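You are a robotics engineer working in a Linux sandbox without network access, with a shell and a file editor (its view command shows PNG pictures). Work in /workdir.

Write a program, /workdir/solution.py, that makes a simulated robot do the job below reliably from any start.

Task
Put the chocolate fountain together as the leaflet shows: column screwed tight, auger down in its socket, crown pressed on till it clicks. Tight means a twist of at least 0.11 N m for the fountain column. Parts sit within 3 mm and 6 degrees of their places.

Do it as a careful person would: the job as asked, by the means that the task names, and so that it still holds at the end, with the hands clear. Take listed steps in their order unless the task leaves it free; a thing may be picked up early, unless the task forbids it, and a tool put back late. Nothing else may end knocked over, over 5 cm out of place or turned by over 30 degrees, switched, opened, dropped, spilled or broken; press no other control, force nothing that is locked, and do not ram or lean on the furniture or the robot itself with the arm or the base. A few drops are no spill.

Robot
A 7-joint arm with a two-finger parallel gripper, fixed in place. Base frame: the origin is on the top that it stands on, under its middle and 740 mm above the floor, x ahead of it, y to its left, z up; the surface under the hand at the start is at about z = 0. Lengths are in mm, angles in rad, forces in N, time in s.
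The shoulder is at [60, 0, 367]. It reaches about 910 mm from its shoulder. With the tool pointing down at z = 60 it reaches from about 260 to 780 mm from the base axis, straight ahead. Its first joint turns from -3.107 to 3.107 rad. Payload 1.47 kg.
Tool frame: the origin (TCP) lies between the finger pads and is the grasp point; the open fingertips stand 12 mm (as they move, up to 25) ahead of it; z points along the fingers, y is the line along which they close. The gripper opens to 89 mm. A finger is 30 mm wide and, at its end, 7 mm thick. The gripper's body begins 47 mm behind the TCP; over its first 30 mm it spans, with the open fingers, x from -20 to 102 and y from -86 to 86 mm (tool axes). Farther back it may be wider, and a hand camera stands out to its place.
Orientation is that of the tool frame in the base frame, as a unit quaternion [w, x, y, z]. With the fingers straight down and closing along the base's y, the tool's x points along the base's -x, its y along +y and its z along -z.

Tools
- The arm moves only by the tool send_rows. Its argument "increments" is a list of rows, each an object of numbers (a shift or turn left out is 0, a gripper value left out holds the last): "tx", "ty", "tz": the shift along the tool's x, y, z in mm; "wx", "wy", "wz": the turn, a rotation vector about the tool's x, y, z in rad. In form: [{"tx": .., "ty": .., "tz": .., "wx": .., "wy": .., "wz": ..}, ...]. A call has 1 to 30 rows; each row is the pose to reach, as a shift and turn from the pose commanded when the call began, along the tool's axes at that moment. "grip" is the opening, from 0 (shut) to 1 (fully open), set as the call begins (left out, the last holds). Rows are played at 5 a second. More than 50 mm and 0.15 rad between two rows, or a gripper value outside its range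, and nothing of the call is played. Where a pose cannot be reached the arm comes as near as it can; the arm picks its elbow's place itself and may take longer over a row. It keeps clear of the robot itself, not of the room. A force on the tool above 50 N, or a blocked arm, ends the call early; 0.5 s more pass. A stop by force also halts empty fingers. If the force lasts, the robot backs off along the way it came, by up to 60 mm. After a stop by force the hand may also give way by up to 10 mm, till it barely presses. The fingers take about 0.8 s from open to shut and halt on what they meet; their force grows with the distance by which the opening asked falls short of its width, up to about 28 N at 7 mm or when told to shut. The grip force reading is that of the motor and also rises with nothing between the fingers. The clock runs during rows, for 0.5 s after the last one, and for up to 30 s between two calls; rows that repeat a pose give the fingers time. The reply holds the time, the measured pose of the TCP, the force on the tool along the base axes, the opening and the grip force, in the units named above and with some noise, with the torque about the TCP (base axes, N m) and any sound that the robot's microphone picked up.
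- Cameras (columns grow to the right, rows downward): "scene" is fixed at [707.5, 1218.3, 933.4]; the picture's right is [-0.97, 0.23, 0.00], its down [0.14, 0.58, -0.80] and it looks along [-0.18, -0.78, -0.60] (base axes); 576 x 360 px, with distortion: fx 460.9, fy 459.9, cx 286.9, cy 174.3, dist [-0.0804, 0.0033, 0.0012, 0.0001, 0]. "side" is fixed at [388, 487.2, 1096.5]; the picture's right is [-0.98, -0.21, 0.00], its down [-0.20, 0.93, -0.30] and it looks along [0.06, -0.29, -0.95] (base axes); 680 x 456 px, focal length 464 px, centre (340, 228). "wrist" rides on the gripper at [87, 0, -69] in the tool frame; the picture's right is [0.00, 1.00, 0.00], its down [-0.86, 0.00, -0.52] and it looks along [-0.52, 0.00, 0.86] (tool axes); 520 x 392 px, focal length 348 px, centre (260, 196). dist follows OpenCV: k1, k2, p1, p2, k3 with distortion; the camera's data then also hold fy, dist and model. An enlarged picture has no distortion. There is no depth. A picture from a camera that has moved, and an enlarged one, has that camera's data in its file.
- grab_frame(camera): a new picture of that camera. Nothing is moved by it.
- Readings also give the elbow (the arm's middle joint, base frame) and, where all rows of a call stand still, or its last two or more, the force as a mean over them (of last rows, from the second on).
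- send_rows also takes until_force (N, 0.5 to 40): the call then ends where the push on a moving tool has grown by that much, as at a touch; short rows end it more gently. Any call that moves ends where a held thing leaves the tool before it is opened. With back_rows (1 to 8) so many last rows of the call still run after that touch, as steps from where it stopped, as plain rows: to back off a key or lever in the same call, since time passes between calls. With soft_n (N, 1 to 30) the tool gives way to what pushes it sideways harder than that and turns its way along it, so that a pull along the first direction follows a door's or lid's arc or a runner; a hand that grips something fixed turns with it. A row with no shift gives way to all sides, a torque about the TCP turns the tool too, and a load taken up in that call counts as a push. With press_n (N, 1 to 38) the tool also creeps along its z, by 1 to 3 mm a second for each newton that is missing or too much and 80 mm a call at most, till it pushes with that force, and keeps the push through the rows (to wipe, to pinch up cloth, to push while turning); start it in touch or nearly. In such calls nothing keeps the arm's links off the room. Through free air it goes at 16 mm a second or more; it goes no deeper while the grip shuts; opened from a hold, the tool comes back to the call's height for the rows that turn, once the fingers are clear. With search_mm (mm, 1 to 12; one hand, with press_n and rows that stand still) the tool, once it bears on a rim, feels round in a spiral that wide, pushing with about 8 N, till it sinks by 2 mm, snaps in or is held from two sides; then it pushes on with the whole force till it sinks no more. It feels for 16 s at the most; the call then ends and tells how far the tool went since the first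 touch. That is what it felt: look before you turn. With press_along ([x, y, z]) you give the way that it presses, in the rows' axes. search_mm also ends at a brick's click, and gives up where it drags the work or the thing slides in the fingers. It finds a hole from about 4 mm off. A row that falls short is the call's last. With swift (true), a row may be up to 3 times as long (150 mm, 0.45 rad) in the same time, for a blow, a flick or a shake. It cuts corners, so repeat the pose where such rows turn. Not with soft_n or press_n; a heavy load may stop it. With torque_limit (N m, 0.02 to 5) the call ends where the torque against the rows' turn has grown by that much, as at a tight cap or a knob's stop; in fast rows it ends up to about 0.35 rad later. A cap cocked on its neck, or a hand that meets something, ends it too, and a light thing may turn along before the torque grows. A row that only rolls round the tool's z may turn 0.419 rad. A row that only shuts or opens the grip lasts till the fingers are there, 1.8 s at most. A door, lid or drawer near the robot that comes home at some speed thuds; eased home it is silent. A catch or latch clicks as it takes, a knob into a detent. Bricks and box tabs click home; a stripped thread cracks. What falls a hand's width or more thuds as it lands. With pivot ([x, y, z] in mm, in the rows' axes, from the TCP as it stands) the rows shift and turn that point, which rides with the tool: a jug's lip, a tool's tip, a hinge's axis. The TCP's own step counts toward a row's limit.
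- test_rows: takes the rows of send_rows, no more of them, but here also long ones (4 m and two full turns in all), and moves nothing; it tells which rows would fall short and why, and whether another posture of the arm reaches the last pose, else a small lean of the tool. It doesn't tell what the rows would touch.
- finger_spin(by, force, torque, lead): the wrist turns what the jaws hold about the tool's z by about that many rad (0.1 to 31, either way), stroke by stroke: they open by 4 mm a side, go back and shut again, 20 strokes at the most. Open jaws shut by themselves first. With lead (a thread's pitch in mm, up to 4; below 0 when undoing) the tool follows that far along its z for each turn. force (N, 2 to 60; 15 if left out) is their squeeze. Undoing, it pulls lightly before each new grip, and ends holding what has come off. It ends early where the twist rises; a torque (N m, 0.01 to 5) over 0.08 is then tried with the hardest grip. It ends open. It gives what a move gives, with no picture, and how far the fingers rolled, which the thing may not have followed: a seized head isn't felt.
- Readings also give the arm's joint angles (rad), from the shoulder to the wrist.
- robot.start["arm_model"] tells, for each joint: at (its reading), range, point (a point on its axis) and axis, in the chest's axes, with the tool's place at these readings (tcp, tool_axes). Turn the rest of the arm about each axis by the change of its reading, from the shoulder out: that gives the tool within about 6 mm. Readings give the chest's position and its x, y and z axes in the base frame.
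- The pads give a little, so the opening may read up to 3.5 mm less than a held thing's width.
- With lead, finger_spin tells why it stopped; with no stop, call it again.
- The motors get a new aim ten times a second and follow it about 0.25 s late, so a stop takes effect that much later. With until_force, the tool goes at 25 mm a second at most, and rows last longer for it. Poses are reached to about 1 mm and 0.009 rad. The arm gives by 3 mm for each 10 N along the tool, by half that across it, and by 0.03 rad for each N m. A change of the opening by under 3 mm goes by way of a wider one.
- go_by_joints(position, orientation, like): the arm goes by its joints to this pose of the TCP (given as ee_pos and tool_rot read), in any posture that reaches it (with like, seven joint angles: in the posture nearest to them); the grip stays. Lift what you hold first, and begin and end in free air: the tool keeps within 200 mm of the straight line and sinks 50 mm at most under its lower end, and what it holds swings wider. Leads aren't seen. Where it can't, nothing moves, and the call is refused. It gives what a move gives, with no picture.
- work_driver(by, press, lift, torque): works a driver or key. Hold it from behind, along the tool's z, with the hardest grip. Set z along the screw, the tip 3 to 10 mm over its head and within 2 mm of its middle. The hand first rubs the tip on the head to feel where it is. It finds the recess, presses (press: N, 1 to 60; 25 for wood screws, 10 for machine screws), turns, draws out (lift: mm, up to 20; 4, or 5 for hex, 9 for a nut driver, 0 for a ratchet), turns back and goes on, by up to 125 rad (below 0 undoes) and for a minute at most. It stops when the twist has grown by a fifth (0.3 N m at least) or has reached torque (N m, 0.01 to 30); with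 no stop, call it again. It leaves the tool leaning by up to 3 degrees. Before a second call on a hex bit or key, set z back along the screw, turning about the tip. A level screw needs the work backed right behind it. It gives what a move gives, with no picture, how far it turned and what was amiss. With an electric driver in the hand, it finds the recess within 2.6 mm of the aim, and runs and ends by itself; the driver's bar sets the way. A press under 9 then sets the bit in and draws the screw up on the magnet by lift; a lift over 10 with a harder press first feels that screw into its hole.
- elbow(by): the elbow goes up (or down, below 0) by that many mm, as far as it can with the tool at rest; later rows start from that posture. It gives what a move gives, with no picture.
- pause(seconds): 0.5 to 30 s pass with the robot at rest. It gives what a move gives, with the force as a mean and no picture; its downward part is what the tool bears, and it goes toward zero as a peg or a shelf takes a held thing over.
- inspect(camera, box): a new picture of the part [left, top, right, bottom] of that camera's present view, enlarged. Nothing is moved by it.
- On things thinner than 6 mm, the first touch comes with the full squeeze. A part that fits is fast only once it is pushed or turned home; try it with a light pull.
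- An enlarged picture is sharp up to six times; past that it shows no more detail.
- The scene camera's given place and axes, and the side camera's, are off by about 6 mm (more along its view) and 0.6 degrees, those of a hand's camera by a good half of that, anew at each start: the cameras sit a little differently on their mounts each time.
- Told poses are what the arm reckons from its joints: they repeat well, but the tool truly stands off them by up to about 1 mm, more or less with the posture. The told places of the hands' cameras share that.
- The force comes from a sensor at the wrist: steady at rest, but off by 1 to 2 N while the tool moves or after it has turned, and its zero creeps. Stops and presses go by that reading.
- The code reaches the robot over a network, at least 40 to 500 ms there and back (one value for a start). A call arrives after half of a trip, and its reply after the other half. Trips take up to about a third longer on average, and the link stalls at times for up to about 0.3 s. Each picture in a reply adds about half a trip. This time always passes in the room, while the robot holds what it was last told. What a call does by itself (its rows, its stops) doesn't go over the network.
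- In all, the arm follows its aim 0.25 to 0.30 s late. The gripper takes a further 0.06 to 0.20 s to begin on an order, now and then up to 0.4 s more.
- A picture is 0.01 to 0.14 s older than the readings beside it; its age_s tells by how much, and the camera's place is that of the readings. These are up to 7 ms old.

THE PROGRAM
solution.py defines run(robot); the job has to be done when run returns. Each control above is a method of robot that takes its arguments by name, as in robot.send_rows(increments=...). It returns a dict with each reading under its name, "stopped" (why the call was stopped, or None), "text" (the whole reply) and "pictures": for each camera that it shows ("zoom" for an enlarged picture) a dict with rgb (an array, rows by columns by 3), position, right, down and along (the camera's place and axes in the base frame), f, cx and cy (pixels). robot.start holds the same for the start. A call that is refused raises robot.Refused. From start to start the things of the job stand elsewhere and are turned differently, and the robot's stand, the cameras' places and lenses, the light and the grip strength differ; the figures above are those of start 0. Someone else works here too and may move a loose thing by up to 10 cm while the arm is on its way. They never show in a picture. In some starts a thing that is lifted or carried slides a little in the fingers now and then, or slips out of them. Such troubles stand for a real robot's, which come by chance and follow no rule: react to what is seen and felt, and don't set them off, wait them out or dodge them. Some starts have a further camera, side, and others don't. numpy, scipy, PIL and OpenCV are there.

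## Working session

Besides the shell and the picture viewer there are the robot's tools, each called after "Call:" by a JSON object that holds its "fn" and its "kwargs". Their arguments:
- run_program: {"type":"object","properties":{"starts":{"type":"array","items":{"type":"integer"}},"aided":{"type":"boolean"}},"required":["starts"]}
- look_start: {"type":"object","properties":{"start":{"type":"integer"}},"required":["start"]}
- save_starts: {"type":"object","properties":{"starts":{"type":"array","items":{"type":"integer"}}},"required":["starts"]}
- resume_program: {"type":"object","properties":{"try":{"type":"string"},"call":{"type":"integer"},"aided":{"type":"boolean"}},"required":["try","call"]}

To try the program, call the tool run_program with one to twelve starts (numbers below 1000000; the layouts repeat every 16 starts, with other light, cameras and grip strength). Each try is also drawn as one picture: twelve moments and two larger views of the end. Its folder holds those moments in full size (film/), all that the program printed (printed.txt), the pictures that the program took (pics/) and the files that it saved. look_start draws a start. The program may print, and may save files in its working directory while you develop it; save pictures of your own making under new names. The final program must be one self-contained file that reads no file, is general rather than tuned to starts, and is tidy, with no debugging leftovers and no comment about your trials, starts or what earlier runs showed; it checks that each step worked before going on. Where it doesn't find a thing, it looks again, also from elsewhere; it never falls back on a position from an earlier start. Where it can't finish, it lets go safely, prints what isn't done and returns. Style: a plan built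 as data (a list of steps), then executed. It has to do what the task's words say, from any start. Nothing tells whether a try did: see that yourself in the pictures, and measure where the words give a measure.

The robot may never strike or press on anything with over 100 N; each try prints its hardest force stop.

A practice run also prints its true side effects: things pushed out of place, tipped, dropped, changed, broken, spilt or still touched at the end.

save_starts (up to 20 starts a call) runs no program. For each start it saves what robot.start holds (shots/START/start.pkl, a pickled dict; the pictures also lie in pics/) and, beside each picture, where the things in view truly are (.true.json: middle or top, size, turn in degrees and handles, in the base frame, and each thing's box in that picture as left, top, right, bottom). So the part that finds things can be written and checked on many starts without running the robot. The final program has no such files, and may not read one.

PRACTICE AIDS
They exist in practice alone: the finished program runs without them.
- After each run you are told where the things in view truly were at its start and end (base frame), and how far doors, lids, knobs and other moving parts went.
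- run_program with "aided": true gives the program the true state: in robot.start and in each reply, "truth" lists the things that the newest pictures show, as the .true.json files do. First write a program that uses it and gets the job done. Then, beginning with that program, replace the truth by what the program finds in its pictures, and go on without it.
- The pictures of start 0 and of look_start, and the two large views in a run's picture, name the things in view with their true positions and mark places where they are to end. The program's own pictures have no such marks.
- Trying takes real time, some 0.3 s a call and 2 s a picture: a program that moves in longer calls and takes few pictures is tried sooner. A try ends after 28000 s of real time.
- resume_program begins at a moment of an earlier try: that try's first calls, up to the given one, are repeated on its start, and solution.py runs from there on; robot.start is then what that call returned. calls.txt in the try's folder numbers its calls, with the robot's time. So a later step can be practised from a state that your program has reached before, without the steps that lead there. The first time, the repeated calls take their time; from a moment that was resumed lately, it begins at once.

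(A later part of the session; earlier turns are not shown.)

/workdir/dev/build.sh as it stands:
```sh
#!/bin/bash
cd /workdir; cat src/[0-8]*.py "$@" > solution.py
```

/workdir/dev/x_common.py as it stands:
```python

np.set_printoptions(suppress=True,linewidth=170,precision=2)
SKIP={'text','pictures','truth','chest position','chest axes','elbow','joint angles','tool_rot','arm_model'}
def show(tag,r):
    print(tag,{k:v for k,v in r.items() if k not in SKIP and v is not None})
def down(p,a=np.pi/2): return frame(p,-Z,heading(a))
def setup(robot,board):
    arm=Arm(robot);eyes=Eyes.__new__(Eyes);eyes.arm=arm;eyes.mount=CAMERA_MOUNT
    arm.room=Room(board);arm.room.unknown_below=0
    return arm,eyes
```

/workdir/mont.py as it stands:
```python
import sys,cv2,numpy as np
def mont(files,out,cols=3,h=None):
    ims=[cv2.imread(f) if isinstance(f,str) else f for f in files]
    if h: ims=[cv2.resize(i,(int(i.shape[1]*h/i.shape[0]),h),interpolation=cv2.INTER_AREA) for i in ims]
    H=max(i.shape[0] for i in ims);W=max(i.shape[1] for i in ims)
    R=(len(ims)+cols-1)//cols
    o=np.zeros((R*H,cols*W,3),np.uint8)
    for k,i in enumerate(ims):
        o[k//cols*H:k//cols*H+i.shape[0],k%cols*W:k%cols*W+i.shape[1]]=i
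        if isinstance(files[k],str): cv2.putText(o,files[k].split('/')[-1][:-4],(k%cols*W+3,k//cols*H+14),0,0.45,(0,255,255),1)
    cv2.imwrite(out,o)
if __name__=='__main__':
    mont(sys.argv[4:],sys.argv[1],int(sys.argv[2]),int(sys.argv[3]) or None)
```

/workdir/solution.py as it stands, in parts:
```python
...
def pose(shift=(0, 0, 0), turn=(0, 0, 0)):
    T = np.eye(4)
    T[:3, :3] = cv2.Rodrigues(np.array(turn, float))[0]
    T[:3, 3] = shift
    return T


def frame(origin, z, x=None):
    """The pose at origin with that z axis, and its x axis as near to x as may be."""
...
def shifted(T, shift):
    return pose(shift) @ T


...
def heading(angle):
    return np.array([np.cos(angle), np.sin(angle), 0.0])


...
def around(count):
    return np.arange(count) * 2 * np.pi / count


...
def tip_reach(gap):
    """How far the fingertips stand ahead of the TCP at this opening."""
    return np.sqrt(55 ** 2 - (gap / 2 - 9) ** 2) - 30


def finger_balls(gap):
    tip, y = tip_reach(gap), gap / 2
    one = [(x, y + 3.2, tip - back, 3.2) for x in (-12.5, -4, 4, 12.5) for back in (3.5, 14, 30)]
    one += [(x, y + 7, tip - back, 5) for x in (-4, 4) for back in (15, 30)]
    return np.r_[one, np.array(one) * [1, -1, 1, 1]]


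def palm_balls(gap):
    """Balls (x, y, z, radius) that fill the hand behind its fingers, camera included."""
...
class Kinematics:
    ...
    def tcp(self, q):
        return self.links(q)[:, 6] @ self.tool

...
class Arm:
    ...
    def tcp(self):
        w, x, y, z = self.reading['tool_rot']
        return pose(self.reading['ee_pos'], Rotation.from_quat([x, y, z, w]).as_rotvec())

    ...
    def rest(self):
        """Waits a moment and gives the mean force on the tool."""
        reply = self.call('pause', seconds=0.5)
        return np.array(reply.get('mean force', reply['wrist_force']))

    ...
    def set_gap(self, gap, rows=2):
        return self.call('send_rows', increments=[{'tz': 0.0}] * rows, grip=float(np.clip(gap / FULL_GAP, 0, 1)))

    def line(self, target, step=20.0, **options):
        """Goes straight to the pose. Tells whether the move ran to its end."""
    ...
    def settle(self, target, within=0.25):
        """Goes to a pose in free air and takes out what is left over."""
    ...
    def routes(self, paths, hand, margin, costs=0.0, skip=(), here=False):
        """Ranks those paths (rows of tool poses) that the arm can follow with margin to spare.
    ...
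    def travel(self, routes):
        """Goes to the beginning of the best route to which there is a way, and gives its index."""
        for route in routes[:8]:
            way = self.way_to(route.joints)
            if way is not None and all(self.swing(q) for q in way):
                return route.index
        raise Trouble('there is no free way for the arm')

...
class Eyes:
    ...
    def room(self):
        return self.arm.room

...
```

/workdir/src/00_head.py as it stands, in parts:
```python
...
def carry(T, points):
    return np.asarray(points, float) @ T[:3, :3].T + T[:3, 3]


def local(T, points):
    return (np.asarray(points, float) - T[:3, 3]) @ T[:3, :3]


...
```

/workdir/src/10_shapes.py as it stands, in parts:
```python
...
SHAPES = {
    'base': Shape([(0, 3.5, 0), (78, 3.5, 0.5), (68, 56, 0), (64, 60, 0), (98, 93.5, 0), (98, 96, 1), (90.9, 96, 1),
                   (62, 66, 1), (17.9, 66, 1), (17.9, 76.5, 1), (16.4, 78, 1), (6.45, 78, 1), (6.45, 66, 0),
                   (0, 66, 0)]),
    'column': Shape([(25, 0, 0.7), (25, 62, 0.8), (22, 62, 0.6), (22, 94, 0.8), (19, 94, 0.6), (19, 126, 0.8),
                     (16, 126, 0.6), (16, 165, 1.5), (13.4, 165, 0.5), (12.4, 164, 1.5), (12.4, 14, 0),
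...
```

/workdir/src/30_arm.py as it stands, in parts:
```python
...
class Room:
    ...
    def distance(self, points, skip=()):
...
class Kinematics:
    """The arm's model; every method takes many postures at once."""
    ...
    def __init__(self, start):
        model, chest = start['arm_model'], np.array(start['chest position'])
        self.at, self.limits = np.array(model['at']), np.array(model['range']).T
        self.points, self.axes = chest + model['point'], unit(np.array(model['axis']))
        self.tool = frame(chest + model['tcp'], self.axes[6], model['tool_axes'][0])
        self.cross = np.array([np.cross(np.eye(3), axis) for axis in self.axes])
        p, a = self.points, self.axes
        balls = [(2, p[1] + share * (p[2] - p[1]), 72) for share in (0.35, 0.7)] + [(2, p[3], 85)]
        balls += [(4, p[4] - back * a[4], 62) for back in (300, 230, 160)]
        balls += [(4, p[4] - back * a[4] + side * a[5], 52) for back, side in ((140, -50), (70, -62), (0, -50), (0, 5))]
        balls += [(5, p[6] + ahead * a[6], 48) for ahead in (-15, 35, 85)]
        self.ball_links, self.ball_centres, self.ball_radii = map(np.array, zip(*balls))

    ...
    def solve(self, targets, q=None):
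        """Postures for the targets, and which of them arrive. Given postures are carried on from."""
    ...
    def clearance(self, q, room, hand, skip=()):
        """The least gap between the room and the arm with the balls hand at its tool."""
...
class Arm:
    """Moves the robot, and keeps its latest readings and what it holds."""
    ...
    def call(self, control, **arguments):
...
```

Call:
{"fn": "run_program", "kwargs": {"starts": [14], "aided": true}}

```text
start 14: the program ran to its end; ended at 50 s after 23 calls; force stops 0; side effects: none; picture: runs/009_start14/film.png
truly, at the start (base frame, mm): fountain base middle [500.0, -230.0, 58.0], turned 180.0 degrees; fountain auger middle [665.0, -330.0, 110.0], turned 180.0 degrees; large fountain tier middle [801.0, -233.0, 28.0], turned 79.0 degrees; medium fountain tier middle [194.0, -310.0, 26.0], turned 166.0 degrees; small fountain tier middle [330.0, -185.0, 24.0], turned 180.0 degrees; auger guide middle [215.0, -180.0, 26.0], turned 180.0 degrees; fountain column middle [342.0, -274.0, 93.0], turned 123.0 degrees; fountain crown middle [649.0, -98.0, 20.0], turned 173.0 degrees; red work board middle [500.0, -255.0, 20.0], turned 180.0 degrees
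truly, at the end (base frame, mm): fountain base middle [500.0, -230.0, 58.0], turned 180.0 degrees; fountain auger middle [665.0, -330.0, 110.0], turned 180.0 degrees; large fountain tier middle [801.0, -233.0, 28.0], turned 79.0 degrees; medium fountain tier middle [194.0, -310.0, 26.0], turned 166.0 degrees; small fountain tier middle [330.0, -185.0, 24.0], turned 180.0 degrees; auger guide middle [215.0, -180.0, 26.0], turned 180.0 degrees; fountain column middle [500.0, -230.0, 163.0], turned -49.0 degrees; fountain crown middle [649.0, -98.0, 20.0], turned 173.0 degrees; red work board middle [500.0, -255.0, 20.0], turned 180.0 degrees; chocolate fountain leaflet middle [790.0, -512.0, 133.0], turned 180.0 degrees
grip {'time_s': 17.6, 'ee_pos': [342.4, -273.5, 164.5], 'wrist_force': [-0.5, -0.1, 0.7], 'mean force': [-0.25, -0.07, 0.71], 'moment': [0.07, -0.07, 0.06], 'finger_gap': 32.0, 'finger_force': 27.9, "joints allow a turn about the tool's z of": [5.411, -0.698]}
[-0.04 -0.09 -1.57]
touch {'stopped': "stopped in row 12: the force on the tool changed by as much as was asked; the commanded pose now lies on the row's line, as far along as the tool got", 'time_s': 37.6, 'ee_pos': [499.6, -229.8, 236.7], 'wrist_force': [-1.9, 1.8, -1.4], 'moment': [0.04, -0.02, 0.02], 'finger_gap': 32.0, 'finger_force': 27.9, "joints allow a turn about the tool's z of": [5.236, -1.047], 'stopped in row 12': "the force on the tool changed by as much as was asked; the commanded pose now lies on the row's line, as far along as the tool got"}
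[-1.71  1.89 -1.47]
time_s: 48.5
ee_pos: [500.3, -231.1, 235.6]
tool_rot: [-0.001, 0.754, -0.657, -0.001]
wrist_force: [-0.1, -0.1, -0.2]
mean force: [-0.3, 0.25, -0.27]
moment: [0.02, -0.01, 0.0]
finger_gap: 48.5
finger_force: 0.0
joint angles: [-0.288, 0.204, -0.206, 2.07, 0.058, 0.874, 0.906]
elbow: [162.0, -41.0, 644.1]
chest position: [-0.1, 0.1, 367.0]
chest axes: [[1.0, 0.0, 0.0], [0.0, 1.0, 0.0], [0.0, 0.0, 1.0]]
fingers rolled: 3.002
strokes: 2
spin {'time_s': 48.5, 'ee_pos': [500.3, -231.1, 235.6], 'wrist_force': [-0.1, -0.1, -0.2], 'mean force': [-0.3, 0.25, -0.27], 'moment': [0.02, -0.01, 0.0], 'finger_gap': 48.5, 'finger_force': 0.0, 'fingers rolled': 3.002, 'strokes': 2}
```

```bash
cd /workdir && cat > dev/x_a.py <<'E'
def tr(robot,n='fountain column'):
    r=robot.grab_frame(camera='scene')
    print([(t['name'][9:],t['centre'],t['yaw'],t['tilt']) for t in r['truth'] if t['name'] in(n,'fountain base')])
def run(robot):
    for i in range(4):
        r=robot.finger_spin(by=6.283,force=15,lead=2);show('spin',r);tr(robot)
    r=robot.finger_spin(by=3,force=15,lead=2,torque=0.15);show('spin',r);tr(robot)
    r=robot.finger_spin(by=3,force=15,lead=2,torque=0.25);show('spin',r);tr(robot)
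E
dev/build.sh dev/x_common.py dev/x_a.py
```

```text
(no output)
```

Call:
{"fn": "resume_program", "kwargs": {"try": "009_start14", "call": 23, "aided": true}}

```text
start 14: the program ran to its end; ended at 186 s after 12 calls; force stops 0; side effects: none; picture: runs/010_start14/film.png
truly, at the start (base frame, mm): fountain base middle [500.0, -230.0, 58.0], turned 180.0 degrees; fountain auger middle [665.0, -330.0, 110.0], turned 180.0 degrees; large fountain tier middle [801.0, -233.0, 28.0], turned 79.0 degrees; medium fountain tier middle [194.0, -310.0, 26.0], turned 166.0 degrees; small fountain tier middle [330.0, -185.0, 24.0], turned 180.0 degrees; auger guide middle [215.0, -180.0, 26.0], turned 180.0 degrees; fountain column middle [342.0, -274.0, 93.0], turned 123.0 degrees; fountain crown middle [649.0, -98.0, 20.0], turned 173.0 degrees; red work board middle [500.0, -255.0, 20.0], turned 180.0 degrees
truly, at the end (base frame, mm): fountain base middle [500.0, -230.0, 58.0], turned 180.0 degrees; fountain auger middle [665.0, -330.0, 110.0], turned 180.0 degrees; large fountain tier middle [801.0, -233.0, 28.0], turned 79.0 degrees; medium fountain tier middle [194.0, -310.0, 26.0], turned 166.0 degrees; small fountain tier middle [330.0, -185.0, 24.0], turned 180.0 degrees; auger guide middle [215.0, -180.0, 26.0], turned 180.0 degrees; fountain column middle [500.0, -230.0, 159.0], turned 123.0 degrees; fountain crown middle [649.0, -98.0, 20.0], turned 173.0 degrees; red work board middle [500.0, -255.0, 20.0], turned 180.0 degrees; chocolate fountain leaflet middle [790.0, -512.0, 133.0], turned 180.0 degrees
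spin {'time_s': 79.0, 'ee_pos': [499.7, -230.6, 233.5], 'wrist_force': [0.0, 0.1, 0.1], 'mean force': [0.04, -0.03, 0.07], 'moment': [0.0, -0.01, 0.01], 'finger_gap': 48.5, 'finger_force': 0.1, 'fingers rolled': 6.283, 'strokes': 4}
[('base', [500.0, -230.0, 58.0], 180.0, 0), ('column', [500.0, -230.0, 160.0], -49.0, 0)]
spin {'stopped': 'it turns too hard, or the strokes slip, at about 0.53 N m', 'time_s': 114.5, 'ee_pos': [499.7, -230.3, 232.0], 'wrist_force': [0.0, -0.2, 0.1], 'mean force': [0.14, 0.07, 0.16], 'moment': [0.04, -0.01, 0.02], 'finger_gap': 48.5, 'finger_force': 0.1, 'fingers rolled': 3.613, 'strokes': 5}
[('base', [500.0, -230.0, 58.0], 180.0, 0), ('column', [500.0, -230.0, 159.0], 128.0, 0)]
spin {'stopped': 'it turns too hard, or the strokes slip, at about 0.51 N m', 'time_s': 136.9, 'ee_pos': [499.8, -230.5, 232.0], 'wrist_force': [0.0, 0.0, -0.3], 'mean force': [-0.01, 0.1, 0.05], 'moment': [0.0, -0.01, 0.0], 'finger_gap': 47.9, 'finger_force': 0.1, 'fingers rolled': 0.506, 'strokes': 3}
[('base', [500.0, -230.0, 58.0], 180.0, 0), ('column', [500.0, -230.0, 159.0], 123.0, 0)]
spin {'stopped': 'it turns too hard, or the strokes slip, at about 0.47 N m', 'time_s': 157.6, 'ee_pos': [499.8, -230.4, 231.9], 'wrist_force': [-0.1, -0.1, 0.1], 'mean force': [0.08, -0.08, 0.17], 'moment': [0.02, -0.02, 0.01], 'finger_gap': 48.5, 'finger_force': 0.0, 'fingers rolled': 0.105, 'strokes': 3}
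[('base', [500.0, -230.0, 58.0], 180.0, 0), ('column', [500.0, -230.0, 159.0], 128.0, 0)]
spin {'stopped': 'the twist at the wrist rose to the torque asked for', 'time_s': 170.7, 'ee_pos': [499.8, -230.3, 231.8], 'wrist_force': [0.2, -0.1, -0.1], 'mean force': [0.19, -0.04, -0.05], 'moment': [0.03, 0.02, 0.01], 'finger_gap': 48.5, 'finger_force': 0.1, 'fingers rolled': 0.0, 'strokes': 2}
[('base', [500.0, -230.0, 58.0], 180.0, 0), ('column', [500.0, -230.0, 159.0], 128.0, 0)]
spin {'stopped': 'the twist at the wrist rose to the torque asked for', 'time_s': 185.0, 'ee_pos': [499.7, -230.5, 231.8], 'wrist_force': [0.1, 0.2, 0.0], 'mean force': [0.14, -0.04, 0.0], 'moment': [-0.03, 0.0, -0.01], 'finger_gap': 48.8, 'finger_force': 0.1, 'fingers rolled': 0.297, 'strokes': 2}
[('base', [500.0, -230.0, 58.0], 180.0, 0), ('column', [500.0, -230.0, 159.0], 123.0, 0)]
```

```bash
cd /workdir && cat runs/009_start14/calls.txt | tail -8; cat > dev/x_a.py <<'E'
def tr(robot,n='fountain column'):
    r=robot.grab_frame(camera='scene')
    print([(t['name'][9:],t['centre'],t['yaw'],t['tilt'],t['foot_top_z']) for t in r['truth'] if t['name'] in(n,)])
def run(robot):
    r=robot.finger_spin(by=20,force=15,lead=3,torque=0.25);show('spin',r);tr(robot)
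    robot.send_rows(increments=[{'tz':0}]*4,grip=0)
    for i in range(14):
        r=robot.send_rows(increments=[{'wz':-0.012}]*2);print(r['moment'],r['joint angles'][6],end=';')
    robot.send_rows(increments=[{'tz':0}]*4,grip=0.6);tr(robot)
    robot.send_rows(increments=[{'tz':0}]*4,grip=0)
    for i in range(20):
        r=robot.send_rows(increments=[{'wz':0.012}]*2);print(r['moment'],r['joint angles'][6],end=';')
        if abs(r['moment'][2])>0.45:break
    robot.send_rows(increments=[{'tz':0}]*4,grip=0.6);tr(robot)
E
dev/build.sh dev/x_common.py dev/x_a.py;  python3 mont.py v/a.png 3 392 runs/009_start14/pics/*wrist.png
```

```text
16 32.2 s send_rows
17 33.6 s send_rows
18 34.1 s grab_frame
19 37.6 s send_rows
20 39.1 s pause
21 39.5 s grab_frame
22 48.5 s finger_spin
23 49.1 s grab_frame
```

View /workdir/v/a.png

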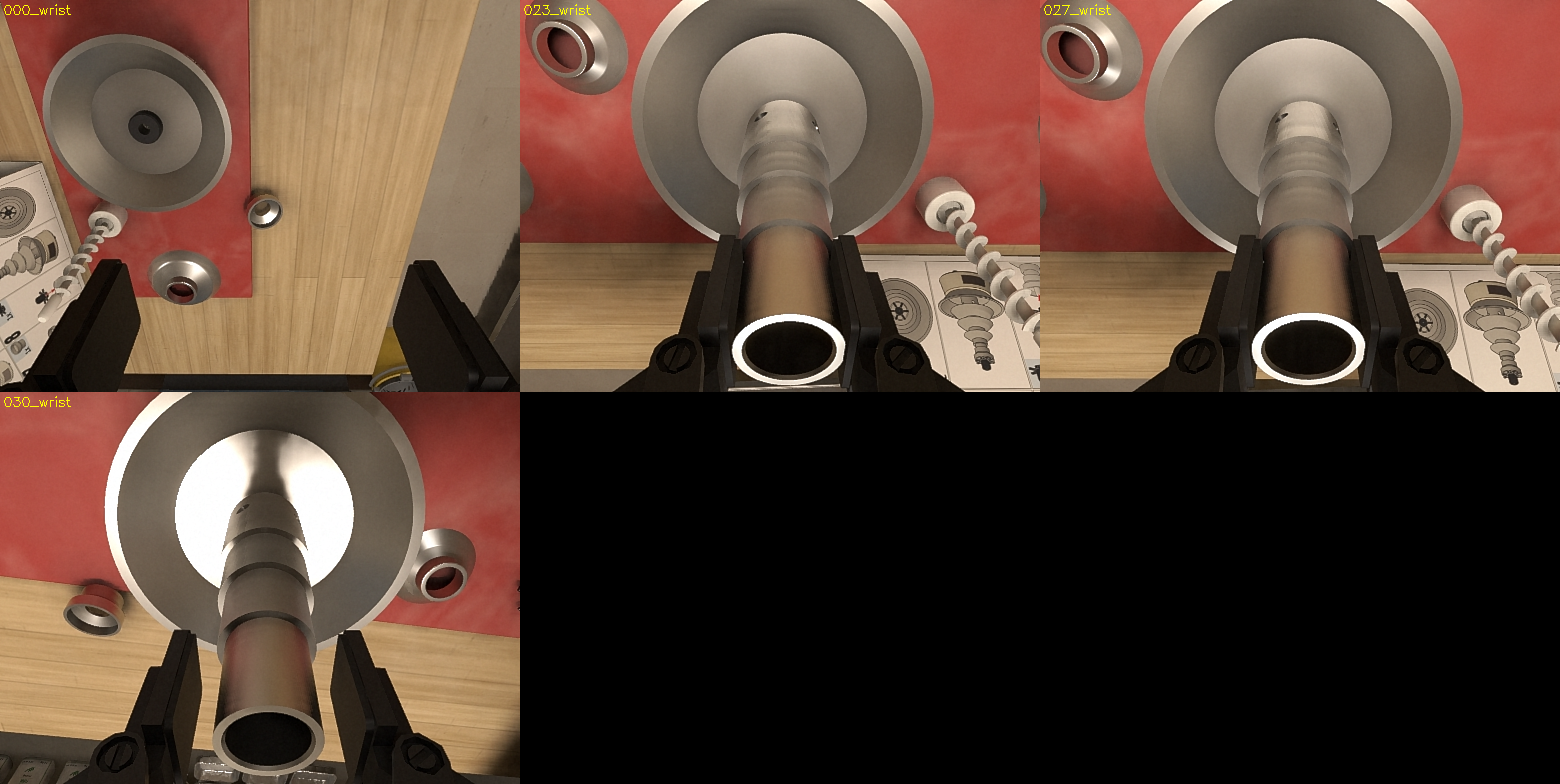

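Call:
{"fn": "resume_program", "kwargs": {"try": "009_start14", "call": 21, "aided": true}}

```text
start 14: the program ran to its end; ended at 145 s after 37 calls; force stops 0; side effects: none; picture: runs/011_start14/film.png
truly, at the start (base frame, mm): fountain base middle [500.0, -230.0, 58.0], turned 180.0 degrees; fountain auger middle [665.0, -330.0, 110.0], turned 180.0 degrees; large fountain tier middle [801.0, -233.0, 28.0], turned 79.0 degrees; medium fountain tier middle [194.0, -310.0, 26.0], turned 166.0 degrees; small fountain tier middle [330.0, -185.0, 24.0], turned 180.0 degrees; auger guide middle [215.0, -180.0, 26.0], turned 180.0 degrees; fountain column middle [342.0, -274.0, 93.0], turned 123.0 degrees; fountain crown middle [649.0, -98.0, 20.0], turned 173.0 degrees; red work board middle [500.0, -255.0, 20.0], turned 180.0 degrees
truly, at the end (base frame, mm): fountain base middle [500.0, -230.0, 58.0], turned 179.0 degrees; fountain auger middle [665.0, -330.0, 110.0], turned 180.0 degrees; large fountain tier middle [801.0, -233.0, 28.0], turned 79.0 degrees; medium fountain tier middle [194.0, -310.0, 26.0], turned 166.0 degrees; small fountain tier middle [330.0, -185.0, 24.0], turned 180.0 degrees; auger guide middle [215.0, -180.0, 26.0], turned 180.0 degrees; fountain column middle [500.0, -230.0, 159.0], turned 123.0 degrees; fountain crown middle [649.0, -98.0, 20.0], turned 173.0 degrees; red work board middle [500.0, -255.0, 20.0], turned 180.0 degrees; chocolate fountain leaflet middle [790.0, -512.0, 133.0], turned 180.0 degrees
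spin {'stopped': 'the twist at the wrist rose to the torque asked for', 'time_s': 90.5, 'ee_pos': [499.5, -230.2, 230.9], 'wrist_force': [0.0, 0.2, 0.1], 'mean force': [0.04, 0.08, 0.2], 'moment': [-0.01, -0.01, 0.02], 'finger_gap': 48.8, 'finger_force': 0.1, 'fingers rolled': 12.514, 'strokes': 6}
[('column', [500.0, -230.0, 159.0], 123.0, 0, [76.0, 241.0])]
[0.03, 0.01, -0.1] 0.23;[-0.02, 0.01, -0.16] 0.218;[0.0, -0.02, -0.17] 0.206;[0.0, 0.02, -0.18] 0.194;[-0.02, -0.02, -0.15] 0.182;[0.03, 0.0, -0.18] 0.171;[0.0, -0.04, -0.17] 0.159;[0.02, -0.01, -0.16] 0.147;[-0.01, -0.01, -0.18] 0.136;[0.01, -0.01, -0.17] 0.124;[-0.02, 0.0, -0.17] 0.112;[-0.01, -0.01, -0.18] 0.101;[-0.01, -0.01, -0.16] 0.089;[0.03, 0.0, -0.16] 0.075;[('column', [500.0, -230.0, 159.0], 131.0, 0, [76.0, 241.0])]
[0.0, 0.02, 0.2] 0.075;[0.01, 0.01, 0.21] 0.087;[0.03, -0.02, 0.19] 0.099;[0.04, 0.01, 0.22] 0.112;[0.02, 0.01, 0.21] 0.122;[0.05, 0.01, 0.2] 0.134;[0.04, -0.03, 0.22] 0.145;[0.02, 0.03, 0.2] 0.157;[0.0, -0.03, 0.22] 0.169;[0.05, -0.03, 0.22] 0.18;[0.0, -0.02, 0.2] 0.192;[0.05, -0.01, 0.22] 0.204;[0.03, -0.06, 0.21] 0.216;[0.04, 0.0, 0.38] 0.223;[0.01, -0.02, 0.5] 0.237;[('column', [500.0, -230.0, 159.0], 123.0, 0, [76.0, 241.0])]
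```

```bash
cd /workdir && head -25 runs/011_start14/calls.txt | tail -6; cat > dev/x_a.py <<'E'
def tr(robot,*ns):
    r=robot.grab_frame(camera='wrist')
    print([(t['name'],t['centre'],t['yaw'],t['tilt'],t['foot_top_z']) for t in r['truth'] if any(n in t['name'] for n in ns)])
def grasp(lean,d,h,width,spin):
    s=1 if lean>=0 else -1;a=np.radians(lean);u=heading(spin)
    return frame(h*Z-s*d*u,np.sin(a)*u-np.cos(a)*Z,-np.sin(a)*Z-np.cos(a)*u)@pose((-15*s,0,-tip_reach(width)))
def run(robot):
    arm,eyes=setup(robot,pose((500,-255,0),np.pi*Z))
    P=arm.room.parts
    P.update({'base':pose((500,-230,10)),'column':pose((500,-230,76)),'auger':pose((665,-330,10)),'holder':pose((665,-330,10)),'large tier':pose((801,-233,10)),'medium tier':pose((194,-310,10)),'small tier':pose((330,-185,10)),'guide':pose((215,-180,10))})
    arm.room.leaflet=pose((790,-415,0),np.pi*Z)
    for name,g,seat,top in [('auger',(0,15,173,12),76,241),('large tier',(45,1,23.5,53),76+43,276),('medium tier',(40,2,19.5,47),76+79,276),('small tier',(0,15,19,41),76+114,276)]:
        w=g[3];hand=np.r_[finger_balls(w+18),palm_balls(w+18)]
        Gs=[P[name]@grasp(*g,s) for s in around(24)]
        paths=[[G@pose((0,0,-70)),G,shifted(G,70*Z)] for G in Gs]
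        arm.set_gap(w+18)
        i=arm.travel(arm.routes(paths,hand,2,skip=(name,)))
        arm.settle(paths[i][0]);tr(robot,'xx')
        arm.line(paths[i][1],step=5,until_force=5);arm.settle(paths[i][1]);f0=arm.rest()
        r=arm.set_gap(0,4);print(name,'grip',r['finger_gap'],r['mean force'])
        arm.in_hand=inv(arm.tcp)@P.pop(name);arm.held=name
        arm.line(paths[i][2]);print('weight',arm.rest()-f0,arm.gap)
        robot.grab_frame(camera='wrist')
        Ts=[pose((500,-230,seat),s*Z)@inv(arm.in_hand) for s in around(24)]
        paths=[[shifted(T,(top+20-seat)*k*Z) for k in (1,.66,.33,0)]+[T@pose((0,0,-80))] for T in Ts]
        i=arm.travel(arm.routes(paths,hand,1.5));arm.settle(paths[i][0]);tr(robot,name.split()[0])
        arm.line(shifted(Ts[i],-5*Z),step=4,until_force=5);show('down',arm.reading);print('left',arm.tcp[:3,3]-Ts[i][:3,3],arm.rest())
        tr(robot,name.split()[0])
        show('open',arm.set_gap(w+16,3));arm.held=None;P[name]=pose((500,-230,seat))
        arm.line(paths[i][-1]);tr(robot,name.split()[0])
E
dev/build.sh dev/x_common.py dev/x_a.py; python3 - <<'E'
import pickle
st=pickle.load(open('/workdir/shots/14/start.pkl','rb'))
s=open('/workdir/solution.py').read().replace("def run(robot):\n","def run(robot):\n    robot.start.setdefault('arm_model',%r)\n"%st['arm_model'])
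open('/workdir/solution.py','w').write(s)
E
```

```text
20 39.1 s pause
21 39.5 s grab_frame
22 90.5 s finger_spin
23 91.0 s grab_frame
24 93.5 s send_rows
25 95.0 s send_rows
```

Call:
{"fn": "resume_program", "kwargs": {"try": "011_start14", "call": 22, "aided": true}}

```text
start 14: the program crashed; ended at 94 s after 2 calls; force stops 0; side effects: fountain column is still touched; picture: runs/012_start14/film.png
truly, at the start (base frame, mm): fountain base middle [500.0, -230.0, 58.0], turned 180.0 degrees; fountain auger middle [665.0, -330.0, 110.0], turned 180.0 degrees; large fountain tier middle [801.0, -233.0, 28.0], turned 79.0 degrees; medium fountain tier middle [194.0, -310.0, 26.0], turned 166.0 degrees; small fountain tier middle [330.0, -185.0, 24.0], turned 180.0 degrees; auger guide middle [215.0, -180.0, 26.0], turned 180.0 degrees; fountain column middle [342.0, -274.0, 93.0], turned 123.0 degrees; fountain crown middle [649.0, -98.0, 20.0], turned 173.0 degrees; red work board middle [500.0, -255.0, 20.0], turned 180.0 degrees
truly, at the end (base frame, mm): fountain base middle [500.0, -230.0, 58.0], turned 179.0 degrees; fountain auger middle [665.0, -330.0, 110.0], turned 180.0 degrees; large fountain tier middle [801.0, -233.0, 28.0], turned 79.0 degrees; medium fountain tier middle [194.0, -310.0, 26.0], turned 166.0 degrees; small fountain tier middle [330.0, -185.0, 24.0], turned 180.0 degrees; auger guide middle [215.0, -180.0, 26.0], turned 180.0 degrees; fountain column middle [500.0, -230.0, 159.0], turned 123.0 degrees; fountain crown middle [649.0, -98.0, 20.0], turned 173.0 degrees; red work board middle [500.0, -255.0, 20.0], turned 180.0 degrees; chocolate fountain leaflet middle [790.0, -512.0, 133.0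], turned 180.0 degrees
Traceback (most recent call last):
  File "solution.py", line 858, in run
    i=arm.travel(arm.routes(paths,hand,2,skip=(name,)))
  File "solution.py", line 751, in travel
    if way is not None and all(self.swing(q) for q in way):
                           ~~~^^^^^^^^^^^^^^^^^^^^^^^^^^^^
  File "solution.py", line 751, in <genexpr>
    if way is not None and all(self.swing(q) for q in way):
                               ~~~~~~~~~~^^^
  File "solution.py", line 768, in swing
    raise Trouble(f'the arm was stopped: {reply["stopped"]}')
<run_path>.Trouble: the arm was stopped: the held thing left the tool; the commanded pose is now the measured one
```

```bash
cd /workdir && cat > dev/rbuild.sh <<'E'
#!/bin/bash
cd /workdir; dev/build.sh dev/x_common.py "$@"; python3 - <<'F'
import pickle
st=pickle.load(open('/workdir/shots/14/start.pkl','rb'))
s=open('/workdir/solution.py').read().replace("def run(robot):\n","def run(robot):\n    robot.start.setdefault('arm_model',%r)\n"%st['arm_model'])
open('/workdir/solution.py','w').write(s)
F
E
chmod +x dev/rbuild.sh; sed -i "s/^    arm.room.leaflet=.*/&;arm.line(shifted(arm.tcp,70*Z))/" dev/x_a.py; dev/rbuild.sh dev/x_a.py
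```

```text
(no output)
```

Call:
{"fn": "resume_program", "kwargs": {"try": "011_start14", "call": 22, "aided": true}}

```text
start 14: the program crashed; ended at 171 s after 44 calls; force stops 0; side effects: fountain large is still touched; picture: runs/013_start14/film.png
truly, at the start (base frame, mm): fountain base middle [500.0, -230.0, 58.0], turned 180.0 degrees; fountain auger middle [665.0, -330.0, 110.0], turned 180.0 degrees; large fountain tier middle [801.0, -233.0, 28.0], turned 79.0 degrees; medium fountain tier middle [194.0, -310.0, 26.0], turned 166.0 degrees; small fountain tier middle [330.0, -185.0, 24.0], turned 180.0 degrees; auger guide middle [215.0, -180.0, 26.0], turned 180.0 degrees; fountain column middle [342.0, -274.0, 93.0], turned 123.0 degrees; fountain crown middle [649.0, -98.0, 20.0], turned 173.0 degrees; red work board middle [500.0, -255.0, 20.0], turned 180.0 degrees
truly, at the end (base frame, mm): fountain base middle [500.0, -230.0, 58.0], turned 179.0 degrees; fountain auger middle [500.0, -230.0, 170.0], turned -135.0 degrees; large fountain tier middle [801.0, -233.0, 97.0], turned 80.0 degrees; medium fountain tier middle [194.0, -310.0, 26.0], turned 166.0 degrees; small fountain tier middle [330.0, -185.0, 24.0], turned 180.0 degrees; auger guide middle [215.0, -180.0, 26.0], turned 180.0 degrees; fountain column middle [500.0, -230.0, 159.0], turned 123.0 degrees; fountain crown middle [649.0, -98.0, 20.0], turned 173.0 degrees; chocolate fountain leaflet middle [790.0, -512.0, 133.0], turned 180.0 degrees; red work board middle [500.0, -255.0, 20.0], turned 180.0 degrees
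[]
auger grip 11.9 [0.19, -0.01, 0.02]
weight [ 0.03 -0.14 -0.53] 11.9
[('fountain auger', [500.0, -231.0, 360.0], -135.0, 0, [260.0, 460.0]), ('auger guide', [215.0, -180.0, 26.0], 180.0, 0, [10.0, 41.0])]
down {'time_s': 135.1, 'ee_pos': [500.2, -229.8, 269.4], 'wrist_force': [-0.6, 0.0, 2.1], 'moment': [-0.07, 0.03, 0.01], 'finger_gap': 11.9, 'finger_force': 28.1, "joints allow a turn about the tool's z of": [4.538, -1.571]}
left [ 0.13  0.41 -4.7 ] [-0.37 -0.2   1.93]
[('fountain auger', [500.0, -230.0, 170.0], -135.0, 0, [70.0, 270.0]), ('auger guide', [215.0, -180.0, 26.0], 180.0, 0, [10.0, 41.0])]
open {'time_s': 139.6, 'ee_pos': [500.1, -230.0, 268.4], 'wrist_force': [0.2, -0.1, 0.0], 'mean force': [-0.06, 0.01, 0.58], 'moment': [0.01, 0.03, -0.01], 'finger_gap': 28.1, 'finger_force': 0.0, "joints allow a turn about the tool's z of": [4.538, -1.571]}
[('fountain auger', [500.0, -230.0, 170.0], -135.0, 0, [70.0, 270.0]), ('auger guide', [215.0, -180.0, 26.0], 180.0, 0, [10.0, 41.0])]
[]
large tier grip 52.1 [0.0, 0.1, -0.02]
weight [ 0.01 -0.22 -1.29] 52.1
Traceback (most recent call last):
  File "solution.py", line 867, in run
    i=arm.travel(arm.routes(paths,hand,1.5));arm.settle(paths[i][0]);tr(robot,name.split()[0])
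  File "solution.py", line 753, in travel
    raise Trouble('there is no free way for the arm')
<run_path>.Trouble: there is no free way for the arm
```

```bash
cd /workdir && cat > dev/t6.py <<'E'
from lib import *
def grasp(lean,d,h,width,spin):
    s=1 if lean>=0 else -1;a=np.radians(lean);u=heading(spin)
    return frame(h*Z-s*d*u,np.sin(a)*u-np.cos(a)*Z,-np.sin(a)*Z-np.cos(a)*u)@pose((-15*s,0,-tip_reach(width)))
for g,seat in [((45,1,23.5,53),43),((50,0,23.5,53),43),((-45,1,23.5,53),43),((-55,1,23.5,53),43),((40,2,19.5,47),79),((-40,2,19.5,47),79),((35,4,19.5,47),79),((0,15,19,41),114),((20,8,17,41),114)]:
    T=pose((0,0,seat))@grasp(*g,0)
    for w in (g[3],g[3]+18):
      for b in (finger_balls(w),palm_balls(w)):
        c=carry(T,b[:,:3])
        for n,P in (('column',pose()),('auger',pose((0,0,-6)))):
            d=SHAPES[n].distance(P,c)-b[:,3];i=d.argmin()
            if d[i]<6:print(g,w,n,round(d[i],1),b[i])
E
python3 dev/t6.py; python3 mont.py v/a.png 3 392 $(ls runs/013_start14/pics/*wrist.png | tail -6)
```

```text
(45, 1, 23.5, 53) 53 column 4.8 [-4.   29.7   8.14  3.2 ]
(50, 0, 23.5, 53) 53 column 4.8 [-4.   29.7   8.14  3.2 ]
(-45, 1, 23.5, 53) 53 column 4.8 [-12.5   29.7   18.64   3.2 ]
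(-55, 1, 23.5, 53) 53 column 4.8 [-12.5   29.7   18.64   3.2 ]
(40, 2, 19.5, 47) 47 column 4.8 [-4.   26.7   9.05  3.2 ]
(-40, 2, 19.5, 47) 47 column 4.8 [-12.5   26.7   19.55   3.2 ]
(35, 4, 19.5, 47) 47 column 4.8 [-4.   26.7   9.05  3.2 ]
(0, 15, 19, 41) 41 column 4.8 [-4.   23.7  20.28  3.2 ]
(20, 8, 17, 41) 41 column 4.8 [-4.   23.7   9.78  3.2 ]
```

View /workdir/v/a.png

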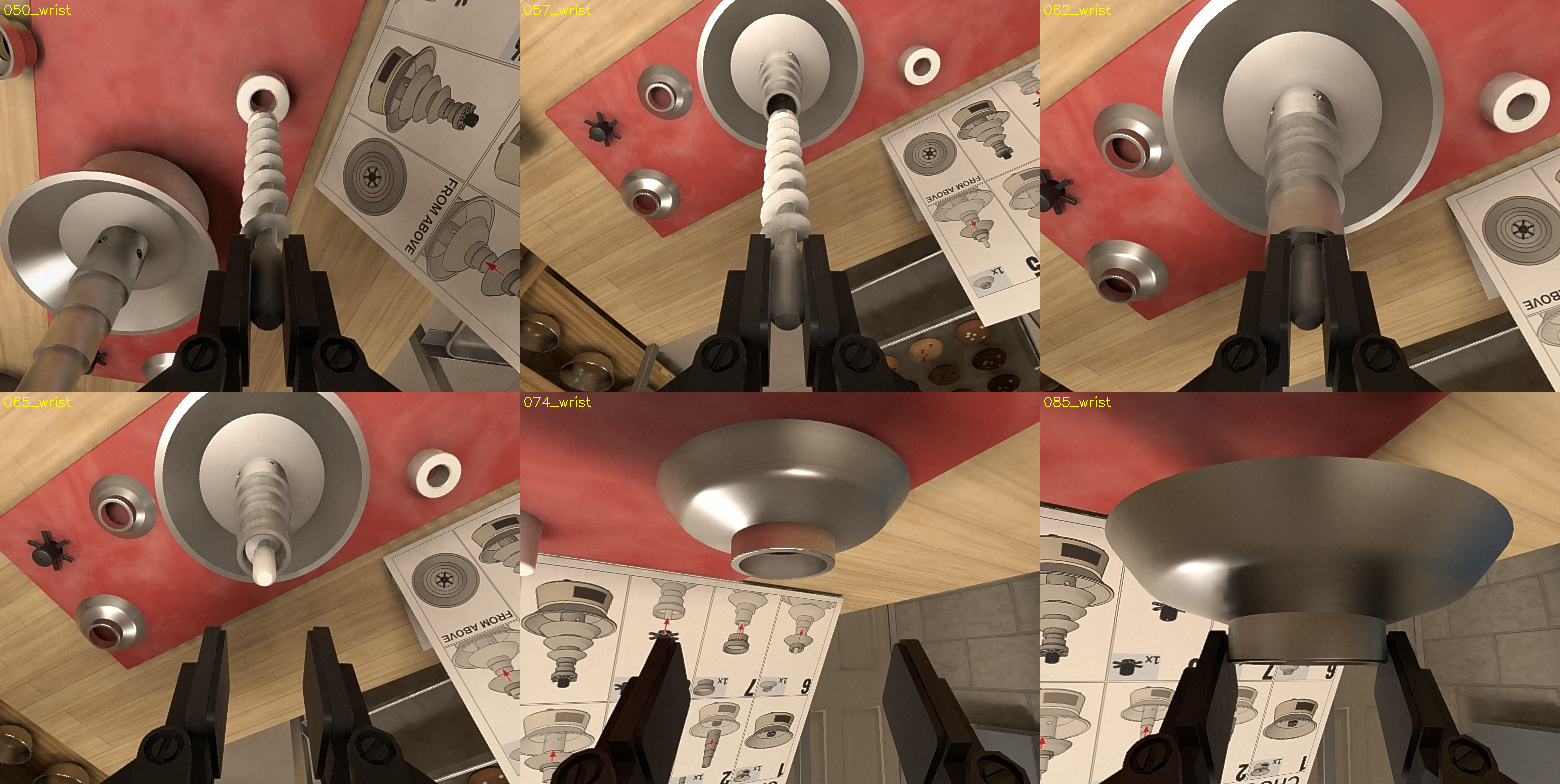

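```bash
cd /workdir && cat > dev/fake.py <<'E'
from lib import *
class Fake:
    class Refused(Exception):pass
    def __init__(s,n):
        s.start=pickle.load(open(f'/workdir/shots/{n}/start.pkl','rb'));s.k=Kinematics(s.start);s.q=np.array(s.start['joint angles']);s.gap=89.;s.width=0;s.calls=0
        s.start.update(s.reply())
    def reply(s):
        T=s.k.tcp(s.q)[0];x,y,z,w=Rotation.from_matrix(T[:3,:3]).as_quat();s.calls+=1
        return {'ee_pos':T[:3,3].tolist(),'tool_rot':[w,x,y,z],'joint angles':s.q.tolist(),'finger_gap':s.gap,'stopped':None,'wrist_force':[0,0,0],'mean force':[0,0,0],'truth':[],'text':''}
    def go_by_joints(s,position,orientation,like): s.q=np.array(like);return s.reply()
    def pause(s,seconds): return s.reply()
    def grab_frame(s,camera): return s.reply()
    def send_rows(s,increments,grip=None,**k):
        if grip is not None:s.gap=max(grip*89,s.width if grip==0 else 0)
        T0=s.k.tcp(s.q)[0]
        for r in increments:
            T=T0@pose([r.get(a,0) for a in('tx','ty','tz')],[r.get(a,0) for a in('wx','wy','wz')])
            q,ok=s.k.solve(T[None],s.q[None]);s.q=q[0]
        return s.reply()
E
cat > dev/t6.py <<'E'
from fake import *
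import lib
exec(open('/workdir/dev/x_common.py').read());exec(open('/workdir/dev/x_a.py').read().replace("w=g[3];","w=robot.width=g[3];"))
o=Arm.travel
def tv(self,routes):
    print('routes',len(routes),[(r.index,round(r.cost,1)) for r in routes[:8]]);return o(self,routes)
Arm.travel=tv
run(Fake(14))
E
python3 dev/t6.py 2>&1 | cut -c1-200 | grep -v "^\[\]"
```

```text
routes 24 [(np.int64(1), np.float64(0.6)), (np.int64(2), np.float64(0.6)), (np.int64(3), np.float64(0.6)), (np.int64(4), np.float64(0.6)), (np.int64(5), np.float64(0.6)), (np.int64(6), np.float64(0.6)
auger grip 12 [0, 0, 0]
weight [0 0 0] 12
routes 23 [(np.int64(3), np.float64(0.5)), (np.int64(2), np.float64(0.5)), (np.int64(1), np.float64(0.5)), (np.int64(0), np.float64(0.5)), (np.int64(4), np.float64(0.6)), (np.int64(5), np.float64(0.6)
down {'ee_pos': [499.9999999999752, -230.00000000002444, 268.9181208714006], 'finger_gap': 12, 'wrist_force': [0, 0, 0], 'mean force': [0, 0, 0]}
left [-0.  0. -5.] [0 0 0]
open {'ee_pos': [499.9999999999752, -230.00000000002456, 268.9181208714008], 'finger_gap': 28.0, 'wrist_force': [0, 0, 0], 'mean force': [0, 0, 0]}
routes 3 [(np.int64(20), np.float64(0.6)), (np.int64(21), np.float64(0.7)), (np.int64(19), np.float64(1.1))]
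large tier grip 53 [0, 0, 0]
weight [0 0 0] 53
routes 0 []
Traceback (most recent call last):
  File "/workdir/dev/t6.py", line 8, in <module>
    run(Fake(14))
    ~~~^^^^^^^^^^
  File "<string>", line 26, in run
  File "/workdir/dev/t6.py", line 6, in tv
    print('routes',len(routes),[(r.index,round(r.cost,1)) for r in routes[:8]]);return o(self,routes)
                                                                                       ~^^^^^^^^^^^^^
  File "/workdir/src/30_arm.py", line 305, in travel
    raise Trouble('there is no free way for the arm')
lib.Trouble: there is no free way for the arm
```

```bash
cd /workdir && cat >> dev/fake.py <<'E'
def why(arm,paths,hand,skip=()):
    paths=np.array(paths);q=None
    for k in range(paths.shape[1]):
        q,ok=arm.model.solve(paths[:,k],q);g=arm.model.clearance(q,arm.room,hand,skip)
        print(k,' '.join('%3d'%x if o else '  -' for x,o in zip(g,ok)))
    return q
E
cat > dev/t6.py <<'E'
from fake import *
import lib
exec(open('/workdir/dev/x_common.py').read());exec(open('/workdir/dev/x_a.py').read().replace("w=g[3];","w=robot.width=g[3];"))
o=Arm.routes
def rt(self,paths,hand,*a,**k):
    r=o(self,paths,hand,*a,**k)
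    if not r: print(why(self,paths,hand)[::2])
    return r
Arm.routes=rt
run(Fake(14))
E
python3 dev/t6.py 2>&1 | cut -c1-200 | grep -v "^\[\]" | tail -28
```

```text
open {'ee_pos': [499.9999999999752, -230.00000000002456, 268.9181208714008], 'finger_gap': 28.0, 'wrist_force': [0, 0, 0], 'mean force': [0, 0, 0]}
large tier grip 53 [0, 0, 0]
weight [0 0 0] 53
0  57  51  57  57  57  57  57  57  21 -11 -32 -41 -35   -   -   -  57  57  57  57  57  57  57  57
1  15  15   -   -  15  15  15  15  15   9 -10 -22 -24  -7  15   -  15  15  15  15  15  15  15  15
2 -10 -10   - -10 -10 -10 -10 -10 -10 -10 -10 -10 -10 -10 -10   - -10 -10 -10 -10 -10 -10 -10 -10
3 -20 -20   - -20 -20 -20 -20 -20 -20 -20 -20 -20 -20 -20 -20   - -20 -20 -20 -20 -20 -20 -20 -20
4  38  38   -  38  38  38  38  38  30  15   7   8   -   -   -   -   -  38  38  38  38  38  38  38
[[-0.45 -0.07  0.16  2.59 -1.57  0.5  -0.97]
 [-1.8  -0.03  1.38  2.91  0.1  -0.55 -3.14]
 [-0.41 -0.09 -0.21  2.61  1.7   0.41  0.95]
 [-0.84  0.13 -0.04  2.34  1.11  0.9   0.91]
 [-0.93  0.44  0.02  1.87  0.74  1.28  0.8 ]
 [-0.85  0.77  0.04  1.3   0.48  1.67  0.66]
 [-0.7   1.32  0.12  0.31  0.22  2.23  0.49]
 [-0.5   1.18  0.02  0.56  0.01  2.18  0.04]
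 [-0.28  1.15 -0.1   0.63 -0.18  2.1  -0.39]
 [-0.13  0.83 -0.04  1.2  -0.45  1.74 -0.63]
 [-0.04  0.49 -0.03  1.79 -0.7   1.34 -0.78]
 [-0.09  0.17  0.02  2.27 -1.04  0.96 -0.89]]
Traceback (most recent call last):
  File "/workdir/dev/t6.py", line 10, in <module>
    run(Fake(14))
    ~~~^^^^^^^^^^
  File "<string>", line 26, in run
  File "/workdir/src/30_arm.py", line 305, in travel
    raise Trouble('there is no free way for the arm')
lib.Trouble: there is no free way for the arm
```

```bash
cd /workdir && cat > dev/t6.py <<'E'
from fake import *
import lib
exec(open('/workdir/dev/x_common.py').read());exec(open('/workdir/dev/x_a.py').read().replace("w=g[3];","w=robot.width=g[3];"))
o=Arm.routes
def rt(self,paths,hand,*a,**k):
    r=o(self,paths,hand,*a,**k)
    if not r:
        print(self.in_hand,paths[0][3]);c=carry(paths[0][3],hand[:,:3])
        for n,T in self.room.parts.items():
            d=SHAPES[n].distance(T,c)-hand[:,3];print(n,d.min(),hand[d.argmin()])
    return r
Arm.routes=rt
run(Fake(14))
E
python3 dev/t6.py 2>&1 | cut -c1-200 | grep -v "^\[\]" | tail -24 | head -16
```

```text
large tier grip 53 [0, 0, 0]
weight [0 0 0] 53
[[-0.35  0.61 -0.71 30.91]
 [ 0.87  0.5   0.    0.  ]
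 [ 0.35 -0.61 -0.71 39.47]
 [ 0.    0.    0.    1.  ]] [[  -0.35    0.87    0.35  496.98]
 [   0.61    0.5    -0.61 -224.76]
 [  -0.71    0.     -0.71  168.76]
 [   0.      0.      0.      1.  ]]
base 46.631752014160156 [ 93.   8. -82.  17.]
column 12.0 [-10.   6. -60.  14.]
holder 135.41419982910156 [   0.   10. -125.   35.]
medium tier 156.16746520996094 [   0.   10. -125.   35.]
small tier 119.93223571777344 [   0.  -10. -125.   35.]
guide 146.37254333496094 [   0.   10. -125.   35.]
auger 17.0 [-10.   6. -60.  14.]
```

```bash
cd /workdir && cat > dev/t6.py <<'E'
from fake import *
f=Fake(14);k=f.k
print(local(k.tool,k.points));print(local(k.tool,k.ball_centres),k.ball_radii,k.limits)
E
python3 dev/t6.py
```

```text
[[ 392.31   98.81   16.48]
 [ 392.31   98.81   16.48]
 [ 355.37  310.22 -183.03]
 [ 312.38  285.94 -200.87]
 [  49.56   57.61 -246.74]
 [  49.56   57.61 -246.74]
 [   0.09   -0.03 -149.8 ]]
[[ 379.38  172.81  -53.35]
 [ 366.45  246.8  -123.18]
 [ 312.38  285.94 -200.87]
 [ 245.06  284.89 -258.06]
 [ 199.44  231.86 -255.42]
 [ 153.83  178.82 -252.78]
 [ 178.7   131.07 -252.03]
 [ 142.18   70.21 -249.39]
 [  87.46   25.01 -246.75]
 [  45.77   60.87 -246.74]
 [   0.09   -0.03 -164.8 ]
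 [   0.09   -0.03 -114.8 ]
 [   0.09   -0.03  -64.8 ]] [72 72 85 62 62 62 52 52 52 52 48 48 48] [[-3.05 -2.02 -3.05 -0.05 -3.05 -1.66 -3.05]
 [ 3.05  2.06  3.05  3.16  3.05  3.11  3.05]]
```

```bash
cd /workdir && sed -i 's/balls += \[(5, p\[6\] + ahead \* a\[6\], 48) for ahead in (-15, 35, 85)\]/balls += [(5, p[6] - back * a[6], 42) for back in (15, 55, 95)]/' src/30_arm.py && python3 - <<'E'
s=open('/workdir/dev/x_a.py').read()
s=s.replace("('auger',(0,15,173,12),76,241)","('auger',(0,15,177,12),70,241)").replace("        tr(robot,name.split()[0])\n        show('open'","""        if name=='auger':
            for sg in (1,-1):
                r=arm.call('send_rows',increments=[{'wz':sg*0.2*(j+1)} for j in range(20)],press_n=4);show('turn',r);tr(robot,'n auger')
        tr(robot,name.split()[0])\n        show('open'""")
open('/workdir/dev/x_a.py','w').write(s)
E
cat > dev/t6.py <<'E'
from fake import *
import lib
exec(open('/workdir/dev/x_common.py').read());exec(open('/workdir/dev/x_a.py').read().replace("w=g[3];","w=robot.width=g[3];"))
run(Fake(14))
E
python3 dev/t6.py 2>&1 | cut -c1-100 | tail -3; dev/rbuild.sh dev/x_a.py
```

```text
[]
open {'ee_pos': [500.0000000000299, -230.00000000000722, 227.78429138719957], 'finger_gap': 57.0, 'w
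[]
```

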